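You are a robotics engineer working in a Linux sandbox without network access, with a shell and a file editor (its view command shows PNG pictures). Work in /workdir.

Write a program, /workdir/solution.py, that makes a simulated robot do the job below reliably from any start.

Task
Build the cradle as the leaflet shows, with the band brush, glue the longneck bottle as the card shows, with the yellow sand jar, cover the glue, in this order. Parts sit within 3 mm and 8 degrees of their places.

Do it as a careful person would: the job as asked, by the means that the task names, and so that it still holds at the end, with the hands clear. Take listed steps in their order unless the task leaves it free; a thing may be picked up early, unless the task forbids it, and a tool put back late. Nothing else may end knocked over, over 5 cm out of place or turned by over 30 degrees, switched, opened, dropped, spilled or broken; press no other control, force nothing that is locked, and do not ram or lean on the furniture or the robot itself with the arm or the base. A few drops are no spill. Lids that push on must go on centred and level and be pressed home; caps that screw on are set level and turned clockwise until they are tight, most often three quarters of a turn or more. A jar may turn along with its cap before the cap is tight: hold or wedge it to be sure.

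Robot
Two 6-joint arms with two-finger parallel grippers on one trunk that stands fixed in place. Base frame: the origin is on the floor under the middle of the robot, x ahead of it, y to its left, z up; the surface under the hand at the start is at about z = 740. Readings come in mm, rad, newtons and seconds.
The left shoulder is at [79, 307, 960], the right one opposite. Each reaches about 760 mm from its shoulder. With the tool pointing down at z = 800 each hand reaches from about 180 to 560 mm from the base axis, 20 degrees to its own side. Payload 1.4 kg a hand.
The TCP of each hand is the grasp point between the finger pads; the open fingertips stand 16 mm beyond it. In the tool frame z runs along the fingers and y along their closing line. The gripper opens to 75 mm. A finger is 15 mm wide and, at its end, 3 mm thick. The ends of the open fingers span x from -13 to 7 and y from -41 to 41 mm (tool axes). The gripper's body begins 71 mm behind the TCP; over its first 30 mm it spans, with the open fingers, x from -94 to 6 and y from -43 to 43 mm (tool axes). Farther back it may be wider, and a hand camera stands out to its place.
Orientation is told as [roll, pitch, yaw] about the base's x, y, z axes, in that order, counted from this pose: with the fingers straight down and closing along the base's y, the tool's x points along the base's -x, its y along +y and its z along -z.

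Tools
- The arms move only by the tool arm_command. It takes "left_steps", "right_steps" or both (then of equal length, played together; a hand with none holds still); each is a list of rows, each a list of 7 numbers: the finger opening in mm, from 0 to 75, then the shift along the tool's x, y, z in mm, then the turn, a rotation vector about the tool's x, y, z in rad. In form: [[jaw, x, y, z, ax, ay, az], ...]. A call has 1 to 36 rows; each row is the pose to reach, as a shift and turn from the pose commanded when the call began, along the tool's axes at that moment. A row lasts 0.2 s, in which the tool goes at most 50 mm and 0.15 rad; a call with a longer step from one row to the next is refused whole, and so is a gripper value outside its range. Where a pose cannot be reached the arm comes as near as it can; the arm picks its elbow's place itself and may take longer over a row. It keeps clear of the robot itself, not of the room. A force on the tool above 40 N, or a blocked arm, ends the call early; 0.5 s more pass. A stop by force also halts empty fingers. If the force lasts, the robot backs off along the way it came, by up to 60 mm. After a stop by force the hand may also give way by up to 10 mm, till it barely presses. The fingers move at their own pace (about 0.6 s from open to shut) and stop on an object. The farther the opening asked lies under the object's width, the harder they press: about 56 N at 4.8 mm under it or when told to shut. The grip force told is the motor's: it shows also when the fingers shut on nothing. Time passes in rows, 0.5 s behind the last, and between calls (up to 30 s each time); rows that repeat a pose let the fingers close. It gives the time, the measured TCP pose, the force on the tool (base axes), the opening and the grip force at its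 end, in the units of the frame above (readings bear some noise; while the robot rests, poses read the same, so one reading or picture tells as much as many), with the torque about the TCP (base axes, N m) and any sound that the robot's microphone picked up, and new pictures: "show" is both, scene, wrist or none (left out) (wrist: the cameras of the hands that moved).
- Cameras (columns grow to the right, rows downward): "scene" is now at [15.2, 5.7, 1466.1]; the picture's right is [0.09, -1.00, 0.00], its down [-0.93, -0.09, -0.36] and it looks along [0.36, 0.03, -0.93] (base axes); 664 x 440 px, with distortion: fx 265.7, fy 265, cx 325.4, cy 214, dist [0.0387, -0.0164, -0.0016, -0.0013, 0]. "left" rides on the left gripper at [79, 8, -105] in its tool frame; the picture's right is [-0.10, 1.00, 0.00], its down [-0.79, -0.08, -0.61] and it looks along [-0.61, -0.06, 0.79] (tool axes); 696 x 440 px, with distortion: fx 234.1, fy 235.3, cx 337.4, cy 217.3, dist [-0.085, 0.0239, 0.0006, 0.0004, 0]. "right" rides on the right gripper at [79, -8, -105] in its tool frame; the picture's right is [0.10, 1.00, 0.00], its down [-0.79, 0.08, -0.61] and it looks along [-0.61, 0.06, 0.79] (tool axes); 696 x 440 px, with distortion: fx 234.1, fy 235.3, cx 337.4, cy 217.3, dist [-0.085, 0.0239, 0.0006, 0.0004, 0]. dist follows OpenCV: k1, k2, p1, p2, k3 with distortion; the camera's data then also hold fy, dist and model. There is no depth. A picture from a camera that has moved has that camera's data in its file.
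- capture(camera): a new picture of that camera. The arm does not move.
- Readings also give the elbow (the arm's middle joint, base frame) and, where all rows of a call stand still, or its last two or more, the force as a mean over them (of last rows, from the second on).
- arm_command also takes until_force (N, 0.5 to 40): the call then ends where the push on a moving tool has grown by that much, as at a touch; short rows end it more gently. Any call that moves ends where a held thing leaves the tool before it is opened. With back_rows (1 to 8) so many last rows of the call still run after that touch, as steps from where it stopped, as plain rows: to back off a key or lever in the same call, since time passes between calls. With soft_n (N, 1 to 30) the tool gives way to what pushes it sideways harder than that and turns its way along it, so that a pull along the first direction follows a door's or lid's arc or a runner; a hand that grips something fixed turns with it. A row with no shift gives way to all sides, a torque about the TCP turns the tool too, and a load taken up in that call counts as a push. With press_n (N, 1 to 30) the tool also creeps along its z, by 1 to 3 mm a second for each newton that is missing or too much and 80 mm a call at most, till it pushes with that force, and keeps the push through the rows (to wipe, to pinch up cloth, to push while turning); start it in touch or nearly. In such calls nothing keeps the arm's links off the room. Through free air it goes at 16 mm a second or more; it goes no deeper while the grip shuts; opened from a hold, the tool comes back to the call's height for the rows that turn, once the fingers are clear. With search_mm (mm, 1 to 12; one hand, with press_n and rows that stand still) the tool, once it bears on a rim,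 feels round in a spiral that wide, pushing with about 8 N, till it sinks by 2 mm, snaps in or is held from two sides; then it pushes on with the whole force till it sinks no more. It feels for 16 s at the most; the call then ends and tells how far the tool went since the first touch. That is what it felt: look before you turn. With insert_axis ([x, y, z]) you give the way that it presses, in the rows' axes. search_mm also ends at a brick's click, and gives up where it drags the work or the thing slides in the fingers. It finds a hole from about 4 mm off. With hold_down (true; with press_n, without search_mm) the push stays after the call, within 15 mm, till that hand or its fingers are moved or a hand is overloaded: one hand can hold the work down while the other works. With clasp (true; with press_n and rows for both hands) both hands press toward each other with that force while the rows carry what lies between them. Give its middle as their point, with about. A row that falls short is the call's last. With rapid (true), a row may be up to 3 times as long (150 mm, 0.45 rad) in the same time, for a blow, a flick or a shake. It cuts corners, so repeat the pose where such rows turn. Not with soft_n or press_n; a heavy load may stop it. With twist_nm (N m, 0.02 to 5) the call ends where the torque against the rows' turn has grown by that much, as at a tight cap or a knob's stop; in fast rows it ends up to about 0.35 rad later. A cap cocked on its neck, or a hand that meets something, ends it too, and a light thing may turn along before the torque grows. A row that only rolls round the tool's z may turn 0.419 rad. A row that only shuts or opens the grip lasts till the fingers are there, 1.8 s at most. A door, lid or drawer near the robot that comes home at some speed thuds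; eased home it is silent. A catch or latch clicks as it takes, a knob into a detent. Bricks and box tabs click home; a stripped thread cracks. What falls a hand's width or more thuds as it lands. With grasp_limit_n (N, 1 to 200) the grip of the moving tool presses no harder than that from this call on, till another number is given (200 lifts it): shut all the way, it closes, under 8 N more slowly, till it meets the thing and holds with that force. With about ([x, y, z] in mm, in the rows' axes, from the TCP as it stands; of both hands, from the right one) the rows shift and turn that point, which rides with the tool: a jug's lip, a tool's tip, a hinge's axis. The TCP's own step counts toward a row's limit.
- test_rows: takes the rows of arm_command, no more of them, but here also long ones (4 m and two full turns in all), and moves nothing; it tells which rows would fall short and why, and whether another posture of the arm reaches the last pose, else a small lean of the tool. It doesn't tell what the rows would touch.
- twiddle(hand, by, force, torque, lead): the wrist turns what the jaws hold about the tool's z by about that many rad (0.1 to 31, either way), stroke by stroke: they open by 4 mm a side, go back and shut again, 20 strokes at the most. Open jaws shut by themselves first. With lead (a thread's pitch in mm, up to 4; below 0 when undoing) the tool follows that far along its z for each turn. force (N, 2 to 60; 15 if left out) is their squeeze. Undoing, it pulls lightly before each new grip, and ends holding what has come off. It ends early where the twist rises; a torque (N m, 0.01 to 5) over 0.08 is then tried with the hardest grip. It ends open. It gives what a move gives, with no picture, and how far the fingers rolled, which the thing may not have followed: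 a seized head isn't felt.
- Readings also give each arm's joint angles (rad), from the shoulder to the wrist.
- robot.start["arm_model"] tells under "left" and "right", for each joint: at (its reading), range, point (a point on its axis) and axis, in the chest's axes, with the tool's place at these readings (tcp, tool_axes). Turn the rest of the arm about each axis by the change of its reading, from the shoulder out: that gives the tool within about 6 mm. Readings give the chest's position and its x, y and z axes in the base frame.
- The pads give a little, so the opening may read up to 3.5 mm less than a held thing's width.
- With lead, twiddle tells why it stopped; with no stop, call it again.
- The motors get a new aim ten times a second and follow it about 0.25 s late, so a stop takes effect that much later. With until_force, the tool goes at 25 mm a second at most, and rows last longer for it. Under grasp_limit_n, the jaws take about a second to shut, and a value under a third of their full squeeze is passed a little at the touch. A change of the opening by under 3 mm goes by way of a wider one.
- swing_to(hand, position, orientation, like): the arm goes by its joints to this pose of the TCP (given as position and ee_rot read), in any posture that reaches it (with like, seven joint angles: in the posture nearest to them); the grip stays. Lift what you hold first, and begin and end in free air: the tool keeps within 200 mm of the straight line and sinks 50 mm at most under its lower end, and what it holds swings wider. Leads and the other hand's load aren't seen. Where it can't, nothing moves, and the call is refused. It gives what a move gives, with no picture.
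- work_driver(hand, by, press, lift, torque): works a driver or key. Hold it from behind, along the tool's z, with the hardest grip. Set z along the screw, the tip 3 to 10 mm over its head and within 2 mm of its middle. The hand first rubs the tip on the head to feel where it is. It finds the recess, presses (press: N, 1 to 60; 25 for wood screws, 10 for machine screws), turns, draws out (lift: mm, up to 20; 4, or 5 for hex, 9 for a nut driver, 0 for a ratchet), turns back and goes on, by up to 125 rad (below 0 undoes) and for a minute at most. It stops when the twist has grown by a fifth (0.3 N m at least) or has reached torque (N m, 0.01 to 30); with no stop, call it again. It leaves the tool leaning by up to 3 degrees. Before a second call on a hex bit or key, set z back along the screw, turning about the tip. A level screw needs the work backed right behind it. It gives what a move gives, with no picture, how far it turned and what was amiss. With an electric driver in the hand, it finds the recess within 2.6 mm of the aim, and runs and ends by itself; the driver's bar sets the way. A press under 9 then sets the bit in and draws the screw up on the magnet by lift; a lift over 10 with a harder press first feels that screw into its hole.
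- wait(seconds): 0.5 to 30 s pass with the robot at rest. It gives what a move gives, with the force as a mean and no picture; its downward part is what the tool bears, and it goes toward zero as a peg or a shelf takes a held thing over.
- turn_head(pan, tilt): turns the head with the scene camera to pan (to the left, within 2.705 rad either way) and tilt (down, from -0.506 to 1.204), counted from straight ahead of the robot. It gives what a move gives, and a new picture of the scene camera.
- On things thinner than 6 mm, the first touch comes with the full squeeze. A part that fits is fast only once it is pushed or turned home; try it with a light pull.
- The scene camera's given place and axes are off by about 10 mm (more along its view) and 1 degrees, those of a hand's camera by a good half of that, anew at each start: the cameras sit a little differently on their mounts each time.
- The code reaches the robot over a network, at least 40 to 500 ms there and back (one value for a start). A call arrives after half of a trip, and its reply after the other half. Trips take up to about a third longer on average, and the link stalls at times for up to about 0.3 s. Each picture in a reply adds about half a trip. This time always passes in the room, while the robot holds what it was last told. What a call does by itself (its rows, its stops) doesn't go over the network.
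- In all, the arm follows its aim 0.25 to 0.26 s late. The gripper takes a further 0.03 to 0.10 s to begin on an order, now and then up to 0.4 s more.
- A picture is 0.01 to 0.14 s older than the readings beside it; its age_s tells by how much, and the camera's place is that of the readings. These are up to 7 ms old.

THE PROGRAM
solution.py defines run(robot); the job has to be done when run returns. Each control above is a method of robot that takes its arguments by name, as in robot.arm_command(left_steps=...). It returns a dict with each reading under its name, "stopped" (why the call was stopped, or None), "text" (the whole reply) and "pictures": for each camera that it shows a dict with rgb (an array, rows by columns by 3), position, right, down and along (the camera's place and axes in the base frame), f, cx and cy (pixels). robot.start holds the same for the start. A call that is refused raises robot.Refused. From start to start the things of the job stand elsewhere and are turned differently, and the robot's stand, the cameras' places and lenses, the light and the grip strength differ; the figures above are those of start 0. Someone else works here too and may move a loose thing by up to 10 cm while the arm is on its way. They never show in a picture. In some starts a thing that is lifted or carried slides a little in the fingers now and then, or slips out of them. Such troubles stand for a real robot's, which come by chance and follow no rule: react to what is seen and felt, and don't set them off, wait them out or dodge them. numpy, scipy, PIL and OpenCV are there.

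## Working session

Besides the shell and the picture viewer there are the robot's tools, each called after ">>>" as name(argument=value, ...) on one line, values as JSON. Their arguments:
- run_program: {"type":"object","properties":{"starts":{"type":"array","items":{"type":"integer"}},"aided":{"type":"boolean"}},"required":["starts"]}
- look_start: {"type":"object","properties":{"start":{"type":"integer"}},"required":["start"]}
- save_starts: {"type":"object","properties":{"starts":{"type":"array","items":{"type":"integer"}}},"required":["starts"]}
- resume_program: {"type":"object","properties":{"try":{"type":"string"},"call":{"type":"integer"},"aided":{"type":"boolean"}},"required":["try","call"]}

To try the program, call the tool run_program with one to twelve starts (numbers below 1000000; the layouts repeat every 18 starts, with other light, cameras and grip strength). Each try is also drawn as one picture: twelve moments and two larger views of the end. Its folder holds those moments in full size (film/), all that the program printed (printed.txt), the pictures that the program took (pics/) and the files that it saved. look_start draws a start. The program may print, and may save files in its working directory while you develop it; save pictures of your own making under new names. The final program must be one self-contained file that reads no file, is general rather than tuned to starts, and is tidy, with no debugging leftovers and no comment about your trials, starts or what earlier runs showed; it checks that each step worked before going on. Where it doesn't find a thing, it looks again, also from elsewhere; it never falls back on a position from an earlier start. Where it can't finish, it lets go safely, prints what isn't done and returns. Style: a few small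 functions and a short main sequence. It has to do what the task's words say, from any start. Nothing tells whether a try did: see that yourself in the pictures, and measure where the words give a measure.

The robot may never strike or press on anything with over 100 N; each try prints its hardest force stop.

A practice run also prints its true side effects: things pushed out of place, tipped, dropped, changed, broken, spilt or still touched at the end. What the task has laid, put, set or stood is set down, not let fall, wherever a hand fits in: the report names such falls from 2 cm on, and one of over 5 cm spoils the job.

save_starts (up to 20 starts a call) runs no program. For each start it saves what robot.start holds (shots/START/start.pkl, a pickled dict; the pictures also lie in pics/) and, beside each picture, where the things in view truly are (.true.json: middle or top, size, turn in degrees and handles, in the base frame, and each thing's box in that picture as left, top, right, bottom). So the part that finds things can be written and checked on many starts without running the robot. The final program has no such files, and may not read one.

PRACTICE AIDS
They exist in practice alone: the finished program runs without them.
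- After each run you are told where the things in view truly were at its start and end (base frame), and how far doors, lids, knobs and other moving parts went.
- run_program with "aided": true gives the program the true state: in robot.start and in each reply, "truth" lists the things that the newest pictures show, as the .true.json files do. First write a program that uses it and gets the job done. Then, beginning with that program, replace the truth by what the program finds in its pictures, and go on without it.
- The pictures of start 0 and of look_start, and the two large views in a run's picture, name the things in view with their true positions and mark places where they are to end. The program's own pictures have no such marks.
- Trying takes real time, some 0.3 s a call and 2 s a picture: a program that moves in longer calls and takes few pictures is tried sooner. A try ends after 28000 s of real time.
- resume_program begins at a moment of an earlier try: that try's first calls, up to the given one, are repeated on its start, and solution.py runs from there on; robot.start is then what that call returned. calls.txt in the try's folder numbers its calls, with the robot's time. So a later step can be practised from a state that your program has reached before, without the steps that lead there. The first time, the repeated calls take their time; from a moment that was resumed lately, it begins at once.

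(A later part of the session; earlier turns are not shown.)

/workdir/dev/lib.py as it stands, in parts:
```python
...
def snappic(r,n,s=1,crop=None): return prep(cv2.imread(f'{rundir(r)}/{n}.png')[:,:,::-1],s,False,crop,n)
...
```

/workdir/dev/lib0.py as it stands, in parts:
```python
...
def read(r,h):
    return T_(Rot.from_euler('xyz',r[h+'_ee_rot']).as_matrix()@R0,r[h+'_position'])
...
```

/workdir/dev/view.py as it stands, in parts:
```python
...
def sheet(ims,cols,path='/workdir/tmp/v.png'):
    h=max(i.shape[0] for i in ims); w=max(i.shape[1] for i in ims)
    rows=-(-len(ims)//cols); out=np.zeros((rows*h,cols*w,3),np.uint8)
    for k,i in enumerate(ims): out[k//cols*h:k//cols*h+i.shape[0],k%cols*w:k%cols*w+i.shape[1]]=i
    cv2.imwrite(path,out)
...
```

```bash
cd /workdir && cat src/i_build.py dev/debug.py dev/e5.py dev/fake.py dev/fake_more.py dev/lib.py
```

```text
# ---------------------------------------------------------------- building the cradle

ROLLER_WAY = [shift(z=27), shift(-4, 0, 27) @ ry(6), shift(-4, 0, 19) @ ry(6), shift(1, 0, 19) @ ry(6), shift(1, 0, 15), shift(z=15)]
BOTTLE_WAY = [shift(4, 0, 22), shift(4, 0, 8), shift(2, 0, 6)]
BOTTLE_SEAT = shift(-128.6, 0, 53)
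CRANK_SEAT = shift(213.3)


def bed_way(arm, goal):
    """Poses of the held bed from where it is to the goal, as low over the table as the other things allow."""
    bed, space = arm.held, Space(arm)
    start, rim = np.r_[bed.place[:2], heading(bed.pose[:, 0])], BED.points[BED.points[:, 2] < -1]
    turns = wrapped(heading(goal[:, 0]) - start[2])
    for attempt in range(900):
        lift = (4, 20, 36)[attempt // 300]
        corners = np.linspace(start, np.r_[goal[:2, 3], start[2] + turns - attempt % 2 * np.copysign(360, turns)], 5)
        corners[1:-1] += (RANDOM.normal(size=3) + 0.5 * RANDOM.normal(size=(3, 3))) * (40, 20, 15) * min(1, attempt % 300 / 40)
        poses = [shift(x, y, TABLE + 16 + lift) @ rz(yaw) for x, y, yaw in resample(corners, range(5), np.linspace(0, 4, 41))]
        if all(arm.solve(pose @ inv(bed.local)) is not None and space.distances(apply(pose, rim)).min() > min(lift - 1, 8)
               for pose in poses[2:]):
            print('   bed way', attempt)  # DEBUG
            return poses
    raise Trouble("no room to turn the bed")


def set_bed(bench, goal):
    bed = bench.bed
    arm = fetch(bed, [goal], *bench.arms, lift=4)
    arm.slide(*[pose @ inv(bed.local) for pose in bed_way(arm, goal)], pace=0.5)
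    arm.press(goal @ inv(bed.local), (0, 0, 0), -4 * UP)
    release(arm, None)
    bed.assume(None, shift(*bed.place[:2], TABLE + 16) @ rz(heading(bed.pose[:, 0])), spread(4, 0.05, 0.02, 2))
    if not arm.look().fit(bed):
        raise Trouble("the bed is not where it was set down")


def sink(arm, bed, seat, half):
    """Sets the held part's foot, of this half size, into its slot: one corner first, then along to the slot's end, then down."""
    thing = arm.held
    camera, grip = apply(inv(thing.pose), [arm.camera.place, arm.tool.place])
    way = np.sign(np.where(abs(grip) > 25, -grip, camera) * half)
    corner, axes = way * half, (bed.pose @ seat)[:3, :3]
    slopes = way * 5 / (2 * np.array(half) - 5) / DEG
    tilt = shift(*corner) @ rx(-slopes[1]) @ ry(slopes[0]) @ shift(*-corner)

    def goal(height, inset=0, tilt=tilt):
        return bed.pose @ seat @ shift(*(height * UP - inset * way)) @ tilt @ inv(thing.local)

    def press(pose, force, point, height):
        for shake in (None, 4 * axes[:, 0]):
            arm.press(pose, apply(thing.local, (0, 0, 0)), axes @ force, shake)
            print('   press', height, apply(inv(bed.pose @ seat) @ thing.pose, point) - point, rel(bed.pose @ seat, thing.pose))  # DEBUG
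            if apply(inv(bed.pose @ seat) @ thing.pose, point)[2] < height:
                break

    arm.slide(goal(17, 5))
    measure(arm, bed)
    arm.trim(goal(14, 5), apply(thing.local, corner))
    print('   trim', rel(goal(14, 5) @ thing.local, thing.pose))  # DEBUG
    press(goal(4, 5), -1.5 * UP, corner, 7)
    press(goal(3, -1), 1.5 * (way - UP), -corner, 8.5)
    press(goal(0, 0, np.eye(4)), 0.5 * way - 2.5 * UP, np.zeros(3), 2)


def lay(arm, bed, seat, way):
    """Lays the held round thing into its bearings, by way of these offsets along the bed's axes."""
    thing, middle = arm.held, seat[:3, 3]

    def goal(offset=np.eye(4)):
        return bed.pose @ shift(*middle) @ offset @ shift(*-middle) @ seat @ inv(thing.local)

    arm.slide(goal(way[0]))
    measure(arm, bed)
    arm.trim(goal(way[0]))
    arm.slide(*map(goal, way[1:]), pace=0.06)
    arm.trim(goal(way[-1]))
    print('   trim', rel(goal(way[-1]) @ thing.local, thing.pose))  # DEBUG
    arm.slide(goal(), pace=0.06)
    if (inv(bed.pose) @ thing.pose)[2, 3] > middle[2] + 3:
        arm.press(goal(), (0, 0, 0), -1.5 * UP)
    print('   down', rel(goal() @ thing.local, thing.pose))  # DEBUG


def sits(thing, seat, within):
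    """Whether the thing is this close to its seat, in any of its twin poses."""
    ends = thing.solid.points * ((1, 0, 0) if len(thing.twins) > 2 else 1)
    return norm(apply(thing.pose, ends) - apply(seat, ends), axis=1).mean() < within


def set_part(bench, thing, seat, put, how):
    """Puts a part into its seat in the bed and checks that it sits."""
    bed, lift = bench.bed, 55 if thing is bench.bottle else 38
    seats = seat @ thing.twins
    arm = fetch(thing, bed.pose @ seats, *bench.arms, lift=lift)
    seat = bring(arm, bed, seats, shift(4, 0, lift))
    measure(arm, bed)
    put(arm, bed, seat, how)
    if not sits(thing, bed.pose @ seat, 6):
        raise Trouble(f"the {thing.name} did not go home")
    release(arm, bed)
    pictures = [arm.other.look(), arm.look()]
    refit(bed, pictures, spread(3, 0.1, 0.1, 1))
    thing.assume(bed, seat, spread(0.5, 0.3, 1, 0.5))
    if not (refit(thing, pictures, spread(3, 5, 4, 3), bed) and sits(thing, bed.pose @ seat, 3)):
        raise Trouble(f"the {thing.name} does not sit in its place")
    print('   sits', rel(bed.pose @ seat, thing.pose))  # DEBUG


def press_crank(arm, bottle, seat):
    """Pushes the held crank into the bottle, which the other hand holds against it; tells if it clicked."""
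    crank, holder, axis = arm.held, arm.other, bottle.pose[:3, 0]
    tip = crank.local[:3, 3]

    def goal(out):
        return bottle.pose @ shift(out) @ seat @ inv(crank.local)

    arm.slide(goal(17), pace=0.06)
    arm.trim(goal(17), tip, axis, 0.5)
    print('   trim', rel(bottle.pose @ seat, crank.pose))  # DEBUG
    arm.slide(goal(4), pace=0.05)
    print('   in', rel(bottle.pose @ seat, crank.pose), tr('crank', 'longn'))  # DEBUG
    if (inv(bottle.pose @ seat) @ crank.pose)[0, 3] > 10:
        return False
    home, hold = arm.straight(goal(0), goal(0))[-1:] * 3, [holder.angles] * 3
    for force in np.arange(2, 15, 1.5):
        reply = arm.send(arm.steps(home, (tip, -force * axis)), holder.steps(hold, ((0, 0, 0), (force + 1) * axis - 3 * UP)))
        print('   push', force, rel(bottle.pose @ seat, crank.pose), tr('crank', 'longn', 'stop'))  # DEBUG
        if reply.get("heard") in ("snap", "click"):
            break
    arm.send(arm.steps(home), holder.steps(hold))
    return reply.get("heard") in ("snap", "click")


def set_crank(bench):
    bed, bottle, crank = bench.bed, bench.bottle, bench.crank
    seats = CRANK_SEAT @ crank.twins
    arm = fetch(crank, bottle.pose @ seats, bench.left)
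    seat = bring(arm, bottle, seats, shift(35))
    measure(arm, bed)
    arm.slide(bottle.pose @ shift(24) @ seat @ inv(crank.local))
    measure(arm, bed)
    grasp(arm.other, bottle, grips(shift(95), 60, [0], (-15, -25), ALL_ROUND))
    checkpoint(bench, 'crank')  # DEBUG
    for _ in range(3):
        measure(arm, bottle)
        if press_crank(arm, bottle, seat):
            break
        arm.slide(bottle.pose @ shift(24) @ seat @ inv(crank.local))
    else:
        raise Trouble("the crank did not click")
    release(arm, bottle)
    let_go(arm.other)


# ======================================================= DEBUG
import pickle, os, time, sys, traceback
np.set_printoptions(suppress=True, linewidth=200, precision=2)
LOG=[]; NFIT=[0]; TRUTH={}
NAMES={'bed':'cradle bed','cheek':'roller cheek','roller':'rubber roller','end stop':'end stop','fork':'neck fork','pan':'catch pan','guard':'sand guard','bottle':'longneck bottle','crank':'crank cork','brush':'band brush','sand jar':'yellow sand jar','glue jar':'glue jar','parts tray':'cradle parts tray','bottle tray':'bottle and brush tray'}
CENTRE={'bed':(0,0,-8),'cheek':(0,0,21),'roller':(0,0,0),'end stop':(0,0,43),'fork':(0,0,34.5),'pan':(0,0,11),'guard':(0,0,48),'bottle':(114,0,0),'crank':(37,12,0),'brush':(0,0,0),'sand jar':(0,0,39),'glue jar':(0,0,47),'parts tray':(0,0,21),'bottle tray':(0,0,21)}
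class Spy:
    def __init__(s,robot): s._r=robot; s.start=robot.start; s.Refused=robot.Refused; s.n=0; s.t=robot.start.get('time_s',0); s.keep(robot.start,'start',{}); globals()['SPY']=s
    def keep(s,r,name,k):
        s.t=r.get('time_s',s.t)
        if r.get('truth'): TRUTH['now']=r['truth']
        LOG.append(dict({a:b for a,b in r.items() if a!='pictures'},call=name,args=k,n=s.n))
        extra={a:b for a,b in r.items() if not a.startswith(('left_','right_','chest','head','left joints','right joints')) and a not in('time_s','text','pictures','truth') and b}
        if extra and name!='start': print(f'   [{s.n} t={s.t:.0f}]',name,extra)
    def __getattr__(s,name):
        f=getattr(s._r,name)
        def g(**k):
            s.n+=1; r=f(**k); s.keep(r,name,k); return r
        return g
def truth_error(thing):
    if thing.name not in NAMES: return ''
    c=apply(thing.pose,CENTRE[thing.name]); T=[np.array(t['centre'])-c for t in TRUTH.get('now',[]) if t['name']==NAMES[thing.name]]
    return min(T,key=norm).round(1) if T else ''
def draw(pic,name,label=''):
    s=2; im=cv2.resize(np.ascontiguousarray(pic.rgb[:,:,::-1]),None,fx=s,fy=s,interpolation=cv2.INTER_CUBIC)
    if getattr(pic,'last',None):
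        for p,g,c in zip(*pic.last[:3]): cv2.circle(im,tuple(np.int32(((p+.5)*s-.5)*8)),7,(0,255,0) if c>.3 and abs(g)<1 else (255,0,255),-1,cv2.LINE_AA,3)
    if pic.camera.name=='camera': im=np.ascontiguousarray(im[::-1,::-1])
    cv2.imwrite(name,im,[cv2.IMWRITE_JPEG_QUALITY,88])
_fit=Picture.fit
def fit(self,*things,**k):
    t=time.process_time(); self.last=None; rel=inv(self.camera.pose)@things[0].pose
    r=_fit(self,*things,**k); NFIT[0]+=1
    d=to_step(inv(rel)@inv(self.camera.pose)@things[0].pose); d[3:]/=DEG
    print(f'  fit{NFIT[0]} [{SPY.n} t={SPY.t:.0f}]','+'.join(t.name for t in things[:2]),len(things),f'{self.last[3]:.2f}' if self.last else None,'' if r else 'FAIL','moved',d.round(1),'truth',truth_error(things[0]))
    draw(self,f'fit{NFIT[0]:03d}.jpg'); return r
Picture.fit=fit
_send=Arm.send
def send(self,aims,beside=None,**k):
    m0=self.motors.copy(); r=_send(self,aims,beside,**k)
    LOG[-1].update(hand=self.name,aims=np.array(aims),before=m0,motors=self.motors.copy(),wanted=getattr(self,'wanted',None),sense=getattr(self,'sense',None),held=self.held and self.held.name,tool=self.tool.pose,caller=[f.name for f in traceback.extract_stack()[-6:-1]])
    return r
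Arm.send=send
def rel(a,b):
    d=to_step(inv(a)@b); d[3:]/=DEG; return d.round(2)
def from_truth(b):
    T={t['name']:t for t in TRUTH['now']}
    def P(n,z): t=T[NAMES[n]]; return shift(t['centre'][0]+2,t['centre'][1]-2,z)@rz(t['yaw'])
    sp=spread(4,.05,.02,1.5)
    b.bed.assume(None,P('bed',756),sp); b.parts_tray.assume(None,P('parts tray',740),sp); b.bottle_tray.assume(None,P('bottle tray',740),sp)
    b.glue_jar.assume(None,P('glue jar',740),sp); b.sand_jar.assume(None,P('sand jar',740),sp); b.pan.assume(None,P('pan',T['catch pan']['centre'][2]-11),sp)
    b.crank.assume(None,P('crank',T['crank cork']['centre'][2])@rz(-90)@shift(-37,-12,0),spread(4,2,5,5))
    for th,L in zip([*b.cheeks,b.stop,b.fork,b.guard,*b.rollers],[shift(-95,75,6),shift(-40,75,6),shift(15,75,6),shift(75,75,6),shift(-62,-2,6)@rz(90),shift(-62,-105,22),shift(-62,-50,22)]): th.assume(b.parts_tray,L,spread(.5,.2,.5,.5))
    b.bottle.assume(b.bottle_tray,shift(-116,28,39),spread(.7,.3,.3,.3)); b.brush.assume(b.bottle_tray,shift(-42.4,-45,25.3),spread(.7,.3,.7,.3))
def checkpoint(b,name):
    F=b.room.frames
    st=dict(cov=b.room.covariance,frames=[(f.name,f.local,F.index(f.parent) if f.parent else None) for f in F],arms=[dict(aim=a.aim,jaw=a.jaw,friction=a.friction,readings=a.joints.readings,held=F.index(a.held) if a.held else None) for a in (b.left,b.right)],extra={k:v for k,v in b.__dict__.items() if isinstance(v,(np.ndarray,float,int))})
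    pickle.dump(st,open(f'ck_{name}.pkl','wb')); print('CHECKPOINT',name,'call',SPY.n,'t',SPY.t)
def restore(b,path):
    st=pickle.load(open(path,'rb')); F=b.room.frames; n=len(st['cov']); b.room.covariance[:n,:n]=st['cov']; b.__dict__.update(st['extra'])
    for f,(n,l,p) in zip(F,st['frames']): assert f.name==n; f.local=l; f.parent=None if p is None else F[p]
    for a,s in zip((b.left,b.right),st['arms']): a.aim,a.jaw,a.friction,a.joints.readings=s['aim'],s['jaw'],s['friction'],s['readings']; a.held=None if s['held'] is None else F[s['held']]
_run=globals().get('run')
def run(robot):
    so=sys.stdout
    if not globals().get('FAKE'): sys.stdout=open('out.txt','w',buffering=1)
    try: (globals().get('experiment') or _run)(Spy(robot))
    except Exception: traceback.print_exc(file=sys.stdout)
    finally: pickle.dump(LOG,open('log.pkl','wb')); print('END calls',SPY.n,'t',SPY.t,'cpu',round(time.process_time())); sys.stdout=so
def tr(*names): return [(t['name'][:9],t['centre'],t.get('yaw')) for t in TRUTH['now'] if any(n in t['name'] for n in names)]
def snap(arm,name):
    p=arm.look(); cv2.imwrite(name+'.png',p.rgb[::-1,::-1,::-1]); return p
def experiment(robot):
    b=Bench(robot); L=b.left; R=b.right; bed=b.bed
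    def parks():
        for a in b.arms: a.jaw=75; park(a)
    parks()
    for a in b.arms: a.look().fit(a.tool)
    robot.turn_head(pan=0,tilt=1.1); from_truth(b)
    set_bed(b,shift(395,15,756)@rz(57))
    for th,loc,half in [(b.cheeks[0],shift(-117.6,0,-10),(0,34.5,0)),(b.cheeks[1],shift(-24.6,0,-10),(0,34.5,0)),(b.rollers[1],shift(-71.1,-24,19.7),None),(b.rollers[0],shift(-71.1,24,19.7),None),(b.pan,shift(42.1,0,-10),(31,52,0)),(b.stop,shift(-136.6,0,-10),(0,15.5,0)),(b.fork,shift(89.1,0,-10),(0,23.7,0)),(b.guard,shift(42.1,62.1,-10)@rz(90),(0,37,0)),(b.bottle,BOTTLE_SEAT,None)]:
        parks(); print('=====',th.name,round(time.process_time())); checkpoint(b,th.name); set_part(b,th,loc,half)
    parks(); checkpoint(b,'laid'); set_crank(b); parks(); checkpoint(b,'built')
"""kinematic stand-in: python3 dev/fake.py layouts..."""
import sys,json,pickle,os
src=open('/workdir/solution.py').read(); os.makedirs('/workdir/tmp/fake',exist_ok=True); os.chdir('/workdir/tmp/fake')
exec(src)
class Fake:
    Refused=RuntimeError
    def __init__(s,n):
        s.start=pickle.load(open(f'/workdir/shots/{n}/start.pkl','rb')); s.pics=s.start['pictures']; s.t=0
        T=json.load(open(f'/workdir/tmp/true{n}.json'))
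        if n==15: T.append(dict(name='bottle and brush tray',centre=[569,-419,761],yaw=-91))
        s.truth=s.start['truth']=T; s.cmd={}; s.m={}; s.w={}
        for h,side in(('left',1),('right',-1)):
            q=s.start[h+'_joint angles']; s.cmd[h]=np.array([-side*q[0],q[1],q[3]-np.pi/2,q[4]-np.pi/2,side*(q[5]-np.pi/2),side*q[6]]); s.m[h]=s.cmd[h].copy(); s.w[h]=75
    def reply(s):
        r=dict(stopped=None,text='',pictures=s.pics,time_s=s.t,truth=s.truth)
        for h,side in(('left',1),('right',-1)):
            a=s.m[h]; r[h+'_joint angles']=[-side*a[0],a[1],0,a[2]+np.pi/2,a[3]+np.pi/2,side*a[4]+np.pi/2,side*a[5]]; r[h+'_gripper_width']=s.w[h]; r[h+'_wrist_force']=[0,0,0]
        return r
    def arm_command(s,**k):
        for h in('left','right'):
            rows=k.get(h+'_steps')
            if not rows: continue
            arm=getattr(BENCH,h); assert len(rows)<=36; O=P=chain(s.cmd[h])[-1]
            for row in rows:
                Q=O@from_step(row[1:]); d=to_step(inv(P)@Q); assert norm(d[:3])<=50 and norm(d[3:])<=.15,d; P=Q
                s.cmd[h]=unchain(Q); c=s.cmd[h]-arm.give(s.cmd[h],None); s.m[h]=np.clip(s.m[h],c-FRICTION[0],c+FRICTION[1])
            assert 0<=row[0]<=75
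            if row[0]>0: s.w[h]=row[0]
            elif 'grasp_limit_n' in k:
                near=sorted((norm(inv(t.pose)[:3]@arm.tool.pose[:,3]-g.pose[:3,3]),g.width) for t in BENCH.room.frames if getattr(t,'grips',None) and t.local is not None and norm(t.place-arm.tool.place)<150 for g in [*t.grips,*t.spare])
                s.w[h]=near[0][1] if near and near[0][0]<6 else 0
            n=len(rows)
        s.t+=.2*n+.75
        return s.reply()
    def swing_to(s,hand,position,orientation):
        P=shift(*position); P[:3,:3]=Rotation.from_euler('xyz',orientation).as_matrix(); s.cmd[hand]=unchain(shift(-60,-300 if hand=='left' else 300,-900)@P@DOWN); s.t+=1; return s.reply()
    def turn_head(s,**k): return s.reply()
    capture=wait=turn_head
_bi=Bench.__init__
def bi(self,robot): globals()['BENCH']=self; _bi(self,robot)
Bench.__init__=bi
def pinit(self,camera,data):
    self.camera,self.room,self.rgb=camera,camera.room,data['rgb']; self.focus=np.array([data['f']]*2); self.centre=np.array([data['cx'],data['cy']]); self.lens=np.array(data['dist']); self.size=np.array(self.rgb.shape[1::-1])
Picture.__init__=pinit; Picture.fit=lambda *a,**k:1.0
FAKE=True
if os.path.exists('/workdir/dev/fake_more.py'): exec(open('/workdir/dev/fake_more.py').read())
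for n in sys.argv[1:]:
    print('######## layout',n); LOG.clear(); run(Fake(int(n)))
_restore=restore
def restore(b,path):
    _restore(b,path); F=SPY._r
    for a in (b.left,b.right): F.cmd[a.name]=a.aim.copy(); F.m[a.name]=a.joints.readings.copy()
_give=Arm.give
Arm.give=lambda self,angles,push:_give(self,angles,None)
_ac=Fake.arm_command
def ac(s,**k):
    r=_ac(s,**k)
    if k.get('left_steps') and k.get('right_steps') and BENCH.left.held is BENCH.crank: r['heard']='snap'
    return r
Fake.arm_command=ac
import sys; sys.path.insert(0,'/workdir/dev')
from view import *
import json
exec(''.join(open(f).read()+'\n' for f in sorted(glob.glob('/workdir/src/*.py'))))
np.set_printoptions(suppress=True,precision=1,linewidth=200)
def fitpic(r,i,s=1,crop=None): return prep(cv2.imread(f'{rundir(r)}/fit{i:03d}.jpg')[:,:,::-1],s/2,False,crop and [2*c for c in crop],i)
def snappic(r,n,s=1,crop=None): return prep(cv2.imread(f'{rundir(r)}/{n}.png')[:,:,::-1],s,False,crop,n)
def rawpic(r,n,cam):
    calls=[x['n'] for x in load(r) if x['args'].get('show') or x['call'] in('turn_head','capture')]
    nums=sorted({int(os.path.basename(f).split('_')[0]) for f in glob.glob(rundir(r)+'/pics/*.png')})
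    n=nums[len(nums)-len(calls)+calls.index(n)]
    d=json.load(open(f'{rundir(r)}/pics/{n:03d}_{cam}.json')); d['rgb']=cv2.imread(f'{rundir(r)}/pics/{n:03d}_{cam}.png')[:,:,::-1]; return d
```

```bash
cd /workdir && cat dev/e7lib.py dev/e7.py dev/e8.py dev/s1.py dev/view.py dev/tail.sh
```

```text
AXIS=shift(z=53)
def at_knob(b,lean):
    knob=apply(inv(b.bed.pose)@b.crank.pose,(65,27.2,0))
    return b.bed.pose@shift(*knob)@rx(-lean)@ry(25)@DOWN
def knob_angle(b):
    k=apply(inv(b.bed.pose@AXIS)@b.crank.pose,(61,27.2,0)); return k.round(1),round(np.arctan2(k[1],k[2])/DEG)
def true_in_bed(name):
    c=[t['centre'] for t in TRUTH['now'] if t['name']==name]
    if c: return ((np.array(c[0])-(383,24,809))@rz(56)[:3,:3]).round(1)
def true_angle():
    k=true_in_bed('crank cork')
    if k is not None: return k,round(np.arctan2(k[1],k[2])/DEG)
def turn_crank(b,angle,lean=8,force=15):
    arm,crank=b.left,b.crank
    arm.slide(at_knob(b,lean),pace=.6)
    p=arm.look(); p.fit(b.bed,b.fork,b.pan)
    if not refit(crank,[p],np.array([3,1,1,.4,.01,.01])): raise Trouble('crank lost')
    arm.trim(at_knob(b,lean),loose=arm.tool.pose[:3,2],within=.9)
    print('  knob',knob_angle(b),true_angle(),true_in_bed('longneck bottle'),true_in_bed('neck fork'))
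    arm.grip(0,grasp_limit_n=force)
    start,axis,x=arm.tool.pose,b.bed.pose@AXIS,crank.local[0,3]
    arm.slide(*[axis@shift((85.5-x)*a/angle)@rx(-a)@inv(axis)@start for a in np.linspace(0,angle,7)[1:]],pace=.5)
    crank.assume(b.bed,shift(85.5,0,53)@rx(heading(crank.local[1:3,1])-angle),np.array([1.5,.4,.4,.08,.005,.005]))
    arm.grip(26)
def upright(p,yaw,lean): return shift(*p)@rz(yaw)@ry(lean)@ry(-90)@shift(91.5)
def sweep_spaces(b,**k):
    L=b.left; r0=L.joints.readings; out=[]
    for a,l in ((0,8),(-90,8),(180,8),(90,60),(0,60)):
        L.joints.readings=L.solve(b.bed.pose@shift(149.7,0,53)@rx(-a)@shift(z=27.2)@rx(a-l)@ry(25)@DOWN,-1)-L.joints.local; out.append(Space(b.right,**k))
    L.joints.readings=r0; return out
def view(b,y,r,d):
    R=b.right; bed=b.bed; R.jaw=20; sps=sweep_spaces(b,opening=20,elbow_room=10)
    views=[(abs(dd-d)/20+abs(rr-r)/15+abs(wrapped(yy-y))/30,bed.pose@shift(44,0,53)@rz(yy)@ry(rr-90)@shift(z=dd)@ry(a)@DOWN@shift(*-EYE)) for yy in range(0,360,15) for rr in (30,40,50,60,70,80) for dd in (120,140,160,180,210) for a in (10,22)]
    travel(R,easiest(views,lambda p:max(s.strain(p) for s in sps),'see')); print('eye',apply(inv(bed.pose),R.camera.place))
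AXIS=shift(z=53)
def at_knob(b,lean):
    knob=apply(inv(b.bed.pose)@b.crank.pose,(65,27.2,0))
    return b.bed.pose@shift(*knob)@rx(-lean)@ry(25)@DOWN
def knob_angle(b):
    k=apply(inv(b.bed.pose@AXIS)@b.crank.pose,(61,27.2,0)); return k.round(1),round(np.arctan2(k[1],k[2])/DEG)
def true_in_bed(name):
    c=[t['centre'] for t in TRUTH['now'] if t['name']==name]
    if c: return ((np.array(c[0])-(383,24,809))@rz(56)[:3,:3]).round(1)
def true_angle():
    k=true_in_bed('crank cork')
    if k is not None: return k,round(np.arctan2(k[1],k[2])/DEG)
def turn_crank(b,angle,lean=8,force=15):
    arm,crank=b.left,b.crank
    arm.slide(at_knob(b,lean),pace=.6)
    p=arm.look(); p.fit(b.bed,b.fork,b.pan)
    if not refit(crank,[p],np.array([3,1,1,.4,.01,.01])): raise Trouble('crank lost')
    arm.trim(at_knob(b,lean),loose=arm.tool.pose[:3,2],within=.9)
    print('  knob',knob_angle(b),true_angle(),true_in_bed('longneck bottle'),true_in_bed('neck fork'))
    arm.grip(0,grasp_limit_n=force)
    start,axis,x=arm.tool.pose,b.bed.pose@AXIS,crank.local[0,3]
    arm.slide(*[axis@shift((85.5-x)*a/angle)@rx(-a)@inv(axis)@start for a in np.linspace(0,angle,7)[1:]],pace=.5)
    crank.assume(b.bed,shift(85.5,0,53)@rx(heading(crank.local[1:3,1])-angle),np.array([1.5,.4,.4,.08,.005,.005]))
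    arm.grip(26)
def upright(p,yaw,lean): return shift(*p)@rz(yaw)@ry(lean)@ry(-90)@shift(91.5)
def experiment(robot):
    b=Bench(robot); L=b.left; R=b.right; bed=b.bed
    restore(b,'/workdir/runs/013_start23/ck_built.pkl')
    th=b.brush; jar=b.glue_jar; b.brush_home=th.local
    dip=lambda h: upright(jar.place+(0,0,h),0,15)
    fetch(th,[dip(130)],R); R.look().fit(th)
    L.jaw=32; travel(L,at_knob(b,15)@shift(z=-35)); L.look().fit(b.crank,bed)
    b.crank.attach(bed); b.bottle.assume(b.crank,inv(CRANK_SEAT),spread(.5,.3,.2,.2))
    for i in range(1): turn_crank(b,52); snap(L,f'turn{i}')
    travel(R,dip(120)@inv(th.local)); p=R.look(); p.fit(jar,need=.3); p.fit(th,need=.3)
    R.slide(dip(110)@inv(th.local),dip(52)@inv(th.local)); R.slide(dip(110)@inv(th.local)); snap(R,'dipped')
    spot=lambda x,h: upright(apply(bed.pose,(x,0,53+16.5+h)),40,15)@inv(th.local)
    travel(R,spot(30,25)); R.look().fit(bed); tip=apply(th.local,(-91.5,0,0))
    checkpoint(b,'over')
    for j,x in enumerate((28,46)):
        R.slide(spot(x,6)); R.trim(spot(x,6),tip); R.press(spot(x,-1),tip,-1*UP)
        for i in range(7):
            turn_crank(b,52); snap(R,f'ringR{j}{i}'); print('tip',apply(inv(bed.pose)@R.tool.pose,tip)-(0,0,69.5))
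        R.slide(spot(x,30)); snap(L,f'endL{j}'); snap(R,f'endR{j}')
    checkpoint(b,'rings')
    seats=b.brush_home@np.array(th.twins); base=b.bottle_tray.pose
    seat=min(seats,key=lambda s: slant(base@s@inv(th.local)))
    travel(R,up(35,base@seat@inv(th.local))); p=R.look(); p.fit(b.bottle_tray); p.fit(th); base=b.bottle_tray.pose
    R.slide(up(10,base@seat@inv(th.local))); R.trim(up(10,base@seat@inv(th.local))); R.slide(base@seat@inv(th.local),pace=.06); release(R,b.bottle_tray); snap(R,'brushback')
    jar=b.sand_jar; b.jar_home=jar.pose
    pick(R,jar,jar.grips,lambda g:0,60); R.look().fit(jar)
    jar.local=jar.local@rz(heading(inv(jar.local)[:,1])-90); print('grip',rel(np.eye(4),inv(jar.local)@DOWN))
    pourp=lambda way,x,y,h,t: bed.pose@shift(x,0,70+h)@rz(way[0])@shift(y)@ry(t)@shift(-21.5,0,-77.3)@rz(way[1])@inv(jar.local)
    sp=Space(R)
    way=easiest([(0,(a,c)) for a in (-120,-105,-90,120) for c in range(0,360,15)],lambda w:sp.strain(*[pourp(w,40,0,h,t) for t,h in ((125,22),(100,22),(70,50))]),'pour'); print(way)
    b.way=np.array(way); pour=lambda *a: pourp(way,*a)
    travel(R,pour(38,-25,90,45),pace=.5,allowed=lambda p:(p@jar.local)[2,2]>.4)
    R.slide(pour(38,-10,45,75)); p=snap(R,'pre'); p.fit(jar); p.fit(bed)
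    checkpoint(b,'pour')
    for t in (90,100,103,106,109,112,115,118):
        R.slide(pour(40,-4,22,t),pace=.15); snap(R,f'pourR{t}'); robot.wait(seconds=2); snap(R,f'pourW{t}'); snap(L,f'pourL{t}')
        checkpoint(b,f'pour{t}')
    R.slide(pour(38,-10,45,75)); snap(R,'after')
def experiment(robot):
    b=Bench(robot); L=b.left; R=b.right; bed=b.bed; jar=b.sand_jar
    restore(b,'/workdir/runs/018_start23/ck_poured.pkl')
    sp=Space(R,[jar],60)
    home=easiest([(0,b.jar_home@rz(a)@inv(jar.local)) for a in ALL_ROUND],lambda p:sp.strain(p,up(60,p)),'home')
    travel(R,up(60,home),allowed=lambda p:(p@jar.local)[2,2]>.4); R.slide(home); release(R,None); R.jaw=75
    view(b,-60,60,130); checkpoint(b,'view')
    for i in range(7): snap(R,f'V{i}'); turn_crank(b,52)
def experiment(robot):
    b=Bench(robot); L=b.left; R=b.right; bed=b.bed; th=b.brush
    restore(b,'/workdir/runs/016_start23/ck_over.pkl')
    for X,Y,yaw in ((383,24,56),(360,0,70),(400,0,80)):
        bed.local=shift(X,Y,756)@rz(yaw); print(yaw); sps=sweep_spaces(b,ignore=[th])
        for lean in (10,20,30,40):
            print(' ',lean,[(w,round(max(s.strain(*[bed.pose@upright((x,0,z),w,lean)@inv(th.local) for x,z in ((28,70),(52,68),(40,110))]) for s in sps),1)) for w in (-120,-105,-90,-75,-60,-45,-30,45,60,75,90)], apply(upright((40,0,70),-90,lean)@inv(th.local),EYE).round())
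import pickle, numpy as np, cv2, sys, glob
import os
if os.path.exists("/workdir/tmp/v.png"): os.remove("/workdir/tmp/v.png")
def rundir(run):
    a=str(run).split(":"); return sorted(glob.glob(f"/workdir/runs/{int(a[0]):03d}_*"+("t"+a[1] if len(a)>1 else "")))[0]
def load(run):
    return pickle.load(open(rundir(run)+'/log.pkl','rb'))
def pics(run):
    return [(c,p,r) for r in load(run) for c,p in r.get('pictures',{}).items()]
def sheet(ims,cols,path='/workdir/tmp/v.png'):
    h=max(i.shape[0] for i in ims); w=max(i.shape[1] for i in ims)
    rows=-(-len(ims)//cols); out=np.zeros((rows*h,cols*w,3),np.uint8)
    for k,i in enumerate(ims): out[k//cols*h:k//cols*h+i.shape[0],k%cols*w:k%cols*w+i.shape[1]]=i
    cv2.imwrite(path,out)
def prep(rgb,s=1,flip=True,crop=None,label=None):
    im=rgb[:,:,::-1]
    if flip: im=im[::-1,::-1]
    if crop: im=im[crop[1]:crop[3],crop[0]:crop[2]]
    im=cv2.resize(np.ascontiguousarray(im),None,fx=s,fy=s,interpolation=cv2.INTER_CUBIC if s>1 else cv2.INTER_AREA)
    if label is not None: cv2.putText(im,str(label),(5,20),0,.7,(0,255,255),2)
    return im
if __name__=='__main__':
    P=pics(sys.argv[1]); idx=eval(sys.argv[2]); s=float(sys.argv[3]); cols=int(sys.argv[4]); crop=eval(sys.argv[5]) if len(sys.argv)>5 else None
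    print(len(P))
    sheet([prep(P[i][1]['rgb'],s,P[i][0]!='scene',crop,i) for i in idx],cols)
COL=[(255,0,0),(0,150,0),(0,0,255),(0,160,200),(200,0,200),(160,160,0),(0,0,0)]
def plot(series,title='',w=420,h=280,line=True):
    im=np.full((h,w,3),255,np.uint8)
    X=np.concatenate([np.asarray(s[0],float) for s in series]); Y=np.concatenate([np.asarray(s[1],float) for s in series])
    x0,x1,y0,y1=np.nanmin(X),np.nanmax(X)+1e-9,np.nanmin(Y),np.nanmax(Y)+1e-9
    f=lambda x,y:(int(45+(x-x0)/(x1-x0)*(w-55)),int(h-20-(y-y0)/(y1-y0)*(h-40)))
    for t in np.linspace(0,1,5):
        x=x0+t*(x1-x0); y=y0+t*(y1-y0)
        cv2.line(im,f(x,y0),f(x,y1),(225,)*3); cv2.line(im,f(x0,y),f(x1,y),(225,)*3)
        cv2.putText(im,f'{x:.4g}',(f(x,y0)[0]-20,h-5),0,.35,(0,0,0)); cv2.putText(im,f'{y:.4g}',(0,f(x0,y)[1]+3),0,.35,(0,0,0))
    for k,(xs,ys) in enumerate(series):
        P=[f(x,y) for x,y in zip(xs,ys) if np.isfinite(y)]
        for p in P: cv2.circle(im,p,2,COL[k%7],-1)
        if line: cv2.polylines(im,[np.array(P)],False,COL[k%7],1,cv2.LINE_AA)
    cv2.putText(im,title,(50,14),0,.45,(0,0,0))
    return im
def Kof(p): return np.array([[p['f'],0,p['cx']],[0,p['fy'],p['cy']],[0,0,1]])
def camT(p):
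    T=np.eye(4); u,_,v=np.linalg.svd(np.c_[p['right'],p['down'],p['along']]); T[:3,:3]=u@v; T[:3,3]=p['position']; return T
def proj(p,X):
    x,y=X[...,0]/X[...,2],X[...,1]/X[...,2]; k1,k2,p1,p2,_=p['dist']; r=x*x+y*y; g=1+k1*r+k2*r*r
    return np.stack([p['f']*(x*g+2*p1*x*y+p2*(r+2*x*x))+p['cx'],p['fy']*(y*g+p1*(r+2*y*y)+2*p2*x*y)+p['cy']],-1)
def rect(p,T,xr,yr,s=6,grid=10,gamma=1):
    "T: plane frame in camera; returns ortho picture"
    xs=np.arange(xr[0],xr[1],1/s); ys=np.arange(yr[1],yr[0],-1/s); X,Y=np.meshgrid(xs,ys)
    uv=proj(p,X[...,None]*T[:3,0]+Y[...,None]*T[:3,1]+T[:3,3]).astype(np.float32)
    im=cv2.remap(np.ascontiguousarray(p['rgb'][:,:,::-1]),uv[...,0],uv[...,1],cv2.INTER_CUBIC)
    im=((im/255.)**gamma*255).astype(np.uint8)
    if not grid: return im
    ov=im.copy()
    for x in range(int(np.ceil(xr[0]/grid))*grid,int(xr[1]),grid):
        u=int(round((x-xr[0])*s)); cv2.line(ov,(u,0),(u,len(ys)),(255,255,0)); cv2.putText(ov,str(x),(u+1,10),0,.35,(0,255,255)); cv2.putText(im,str(x),(u+1,10),0,.35,(0,255,255))
    for y in range(int(np.ceil(yr[0]/grid))*grid,int(yr[1]),grid):
        v=int(round((yr[1]-y)*s)); cv2.line(ov,(0,v),(len(xs),v),(255,255,0)); cv2.putText(ov,str(y),(0,v-2),0,.35,(0,255,255)); cv2.putText(im,str(y),(0,v-2),0,.35,(0,255,255))
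    return cv2.addWeighted(im,.7,ov,.3,0)
#!/bin/bash
# tail.sh run start pattern|N : compact log
f=$(ls -d /workdir/runs/$(printf %03d $1)_start$2)/out.txt
if [[ $3 =~ ^[0-9]+$ ]]; then grep -v '^ *[~^]\|^  File\|^Traceback\|^    [a-z]\|easiest' $f | tail -n $3; else sed -n "/$3/,${4:-\$}p" $f | grep -v '^ *[~^]\|^  File\|^Traceback\|^    [a-z]\|easiest'; fi | sed 's/  */ /g; s/\[ /[/g; s/\.0\b//g; s/\. / /g; s/-0\b\([^.]\)/0\1/g; s/ t=[0-9]*//; s/ moved//; s/truth/T/; s/np.float64//g' | cut -c1-230
```

```bash
cd /workdir && ls runs | tail -30 && ls runs/022_start23 | head -50 && ls runs/020_start23 | head -40
```

```text
007_start3
007_start35
007_start43
008_start23
008_start41
008_start5
008_start59
009_start23
009_start5
010_start23
010_start41
010_start5
011_start1
011_start23
011_start5
012_start23
013_start17
013_start19
013_start23
013_start5
013_start6
014_start23
015_start23
016_start23
017_start23
018_start23
019_start23
020_start23
021_start23
022_start23
V0.png
V1.png
V2.png
V3.png
V4.png
V5.png
V6.png
calls.txt
ck_view.pkl
film
film.png
fit001.jpg
fit002.jpg
fit003.jpg
fit004.jpg
fit005.jpg
fit006.jpg
fit007.jpg
fit008.jpg
fit009.jpg
fit010.jpg
fit011.jpg
fit012.jpg
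fit013.jpg
fit014.jpg
fit015.jpg
fit016.jpg
fit017.jpg
fit018.jpg
log.pkl
out.txt
pics
printed.txt
solution.py
L0.png
L1.png
L2.png
L3.png
L4.png
L5.png
L6.png
L7.png
L8.png
L9.png
R0.png
R1.png
R2.png
R3.png
R4.png
R5.png
R6.png
R7.png
R8.png
R9.png
V3.png
V6.png
V9.png
WL0.png
WL1.png
WL2.png
WL3.png
WR0.png
WR1.png
WR2.png
WR3.png
calls.txt
film
film.png
fit001.jpg
fit002.jpg
log.pkl
out.txt
pics
printed.txt
```

View /workdir/start0/pics/000_scene.png

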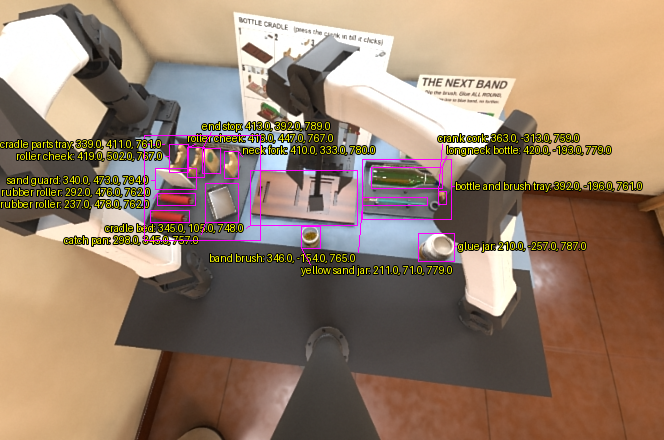

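```bash
cd /workdir && python3 -c "
exec(open('dev/lib.py').read())
ims=[snappic(22,'V%d'%i,2,(200,130,500,330)) for i in range(0,7,2)]+[snappic(20,n,2,(200,130,500,330)) for n in ('V3','V9')]
sheet(ims,2)
"
```

```text
(no output)
```

View /workdir/tmp/v.png

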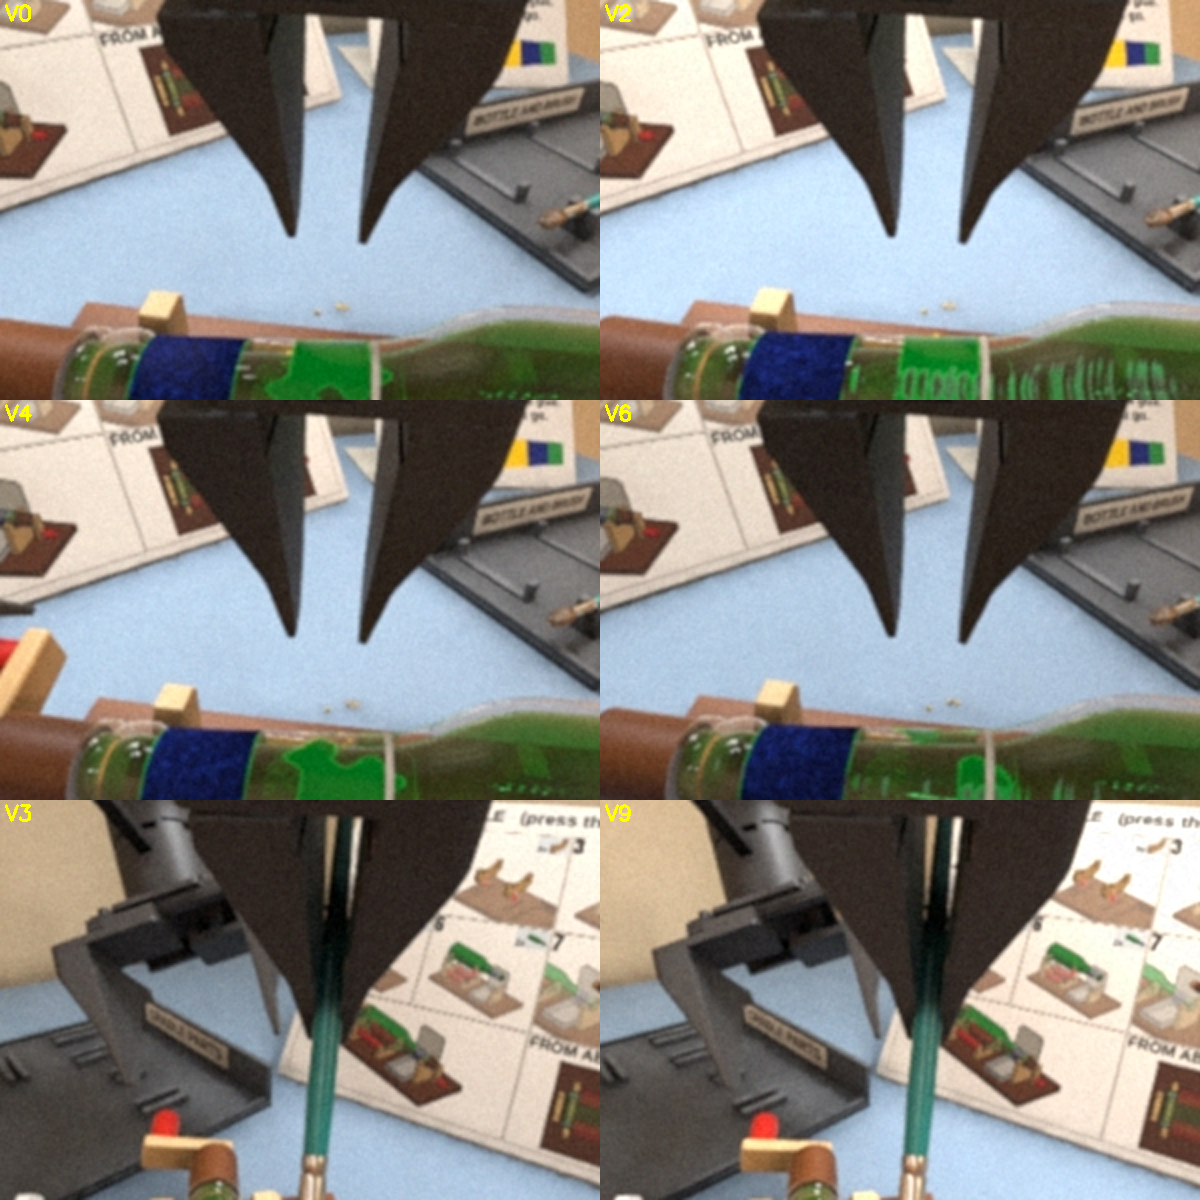

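```bash
cd /workdir && python3 -c "
exec(open('dev/lib.py').read())
ims=[snappic(22,'V%d'%i,2,(220,270,470,400)) for i in range(0,6)]+[snappic(20,n,2,(220,300,470,440)) for n in ('V3','V9','WR1')]
sheet(ims,3)
"
```

```text
(no output)
```

View /workdir/tmp/v.png

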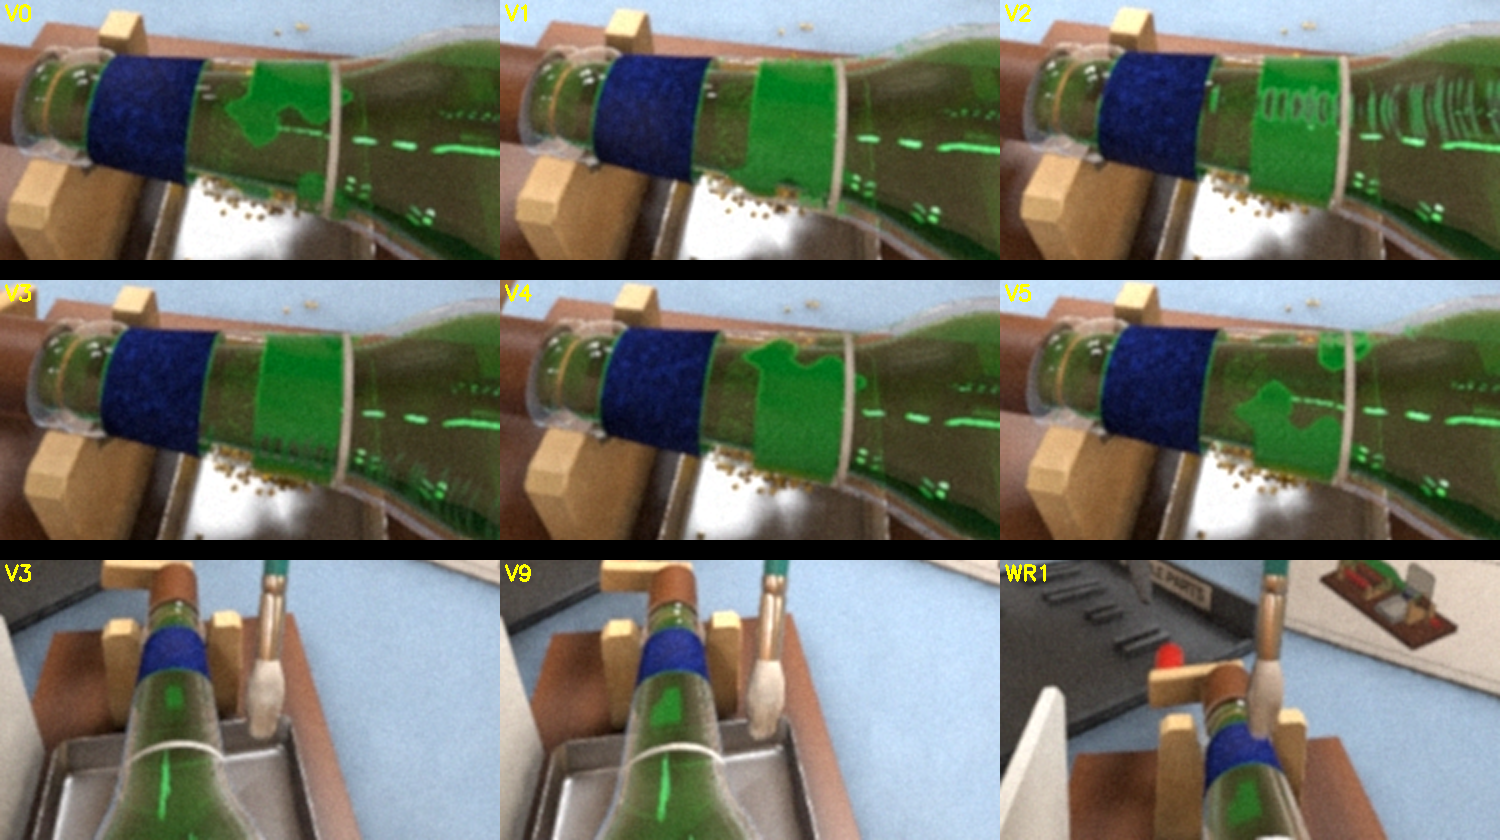

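```bash
cd /workdir && python3 -c "
exec(open('dev/lib.py').read())
ims=[snappic(20,n,1) for n in ('L3','R3','WL1','WR1')]
sheet(ims,2)
"; tail -n 32 runs/020_start23/solution.py | head -24; dev/tail.sh 20 23 40
```

```text
def true_angle():
    k=true_in_bed('crank cork')
    if k is not None: return k,round(np.arctan2(k[1],k[2])/DEG)
def turn_crank(b,angle,lean=8,force=15):
    arm,crank=b.left,b.crank
    arm.slide(at_knob(b,lean),pace=.6)
    p=arm.look(); p.fit(b.bed,b.fork,b.pan)
    if not refit(crank,[p],np.array([3,1,1,.4,.01,.01])): raise Trouble('crank lost')
    arm.trim(at_knob(b,lean),loose=arm.tool.pose[:3,2],within=.9)
    print('  knob',knob_angle(b),true_angle(),true_in_bed('longneck bottle'),true_in_bed('neck fork'))
    arm.grip(0,grasp_limit_n=force)
    start,axis,x=arm.tool.pose,b.bed.pose@AXIS,crank.local[0,3]
    arm.slide(*[axis@shift((85.5-x)*a/angle)@rx(-a)@inv(axis)@start for a in np.linspace(0,angle,7)[1:]],pace=.5)
    crank.assume(b.bed,shift(85.5,0,53)@rx(heading(crank.local[1:3,1])-angle),np.array([1.5,.4,.4,.08,.005,.005]))
    arm.grip(26)
def upright(p,yaw,lean): return shift(*p)@rz(yaw)@ry(lean)@ry(-90)@shift(91.5)
def experiment(robot):
    b=Bench(robot); L=b.left; R=b.right; bed=b.bed; th=b.brush
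    restore(b,'/workdir/runs/016_start23/ck_over.pkl')
    spot=lambda x,h,y=0: upright(apply(bed.pose,(x,y,53+16.5+h)),40,15)@inv(th.local)
    tip=apply(th.local,(-91.5,0,0))
    L.slide(L.tool.pose@shift(z=-50)); L.jaw=75
    sp=Space(L,opening=75,elbow_room=30)
    views=[(d/30+abs(r-55)/30,bed.pose@shift(40,0,66)@rz(y)@ry(r-90)@shift(z=d)@ry(a)@DOWN@shift(*-EYE)) for y in range(0,360,15) for r in (30,40,50,60) for d in (110,130,150,180) for a in (-15,0,14,25)]
eye [140.95 55.79 241.53]
 fit1 [3] bed+crank 2 0.82 [0 0.3 0.3 0 0 0.1] T [-2.6 2.1 0 ]
 fit2 [4] brush 1 0.63 [0 0 -0.4 0 0.2 0 ] T [-4.2 -0.6 -0.9]
0.5 [50.49 -0.27 0.46]
0.5 [37.6 1.92 1.43]
1.5 [48.29 -1.35 -0.56]
1.5 [36.14 1.96 0.48]
3 [47.23 -0.45 -0.82]
3 [35.99 3.27 -0.45]
END calls 67 t 1101.4 cpu 3
```

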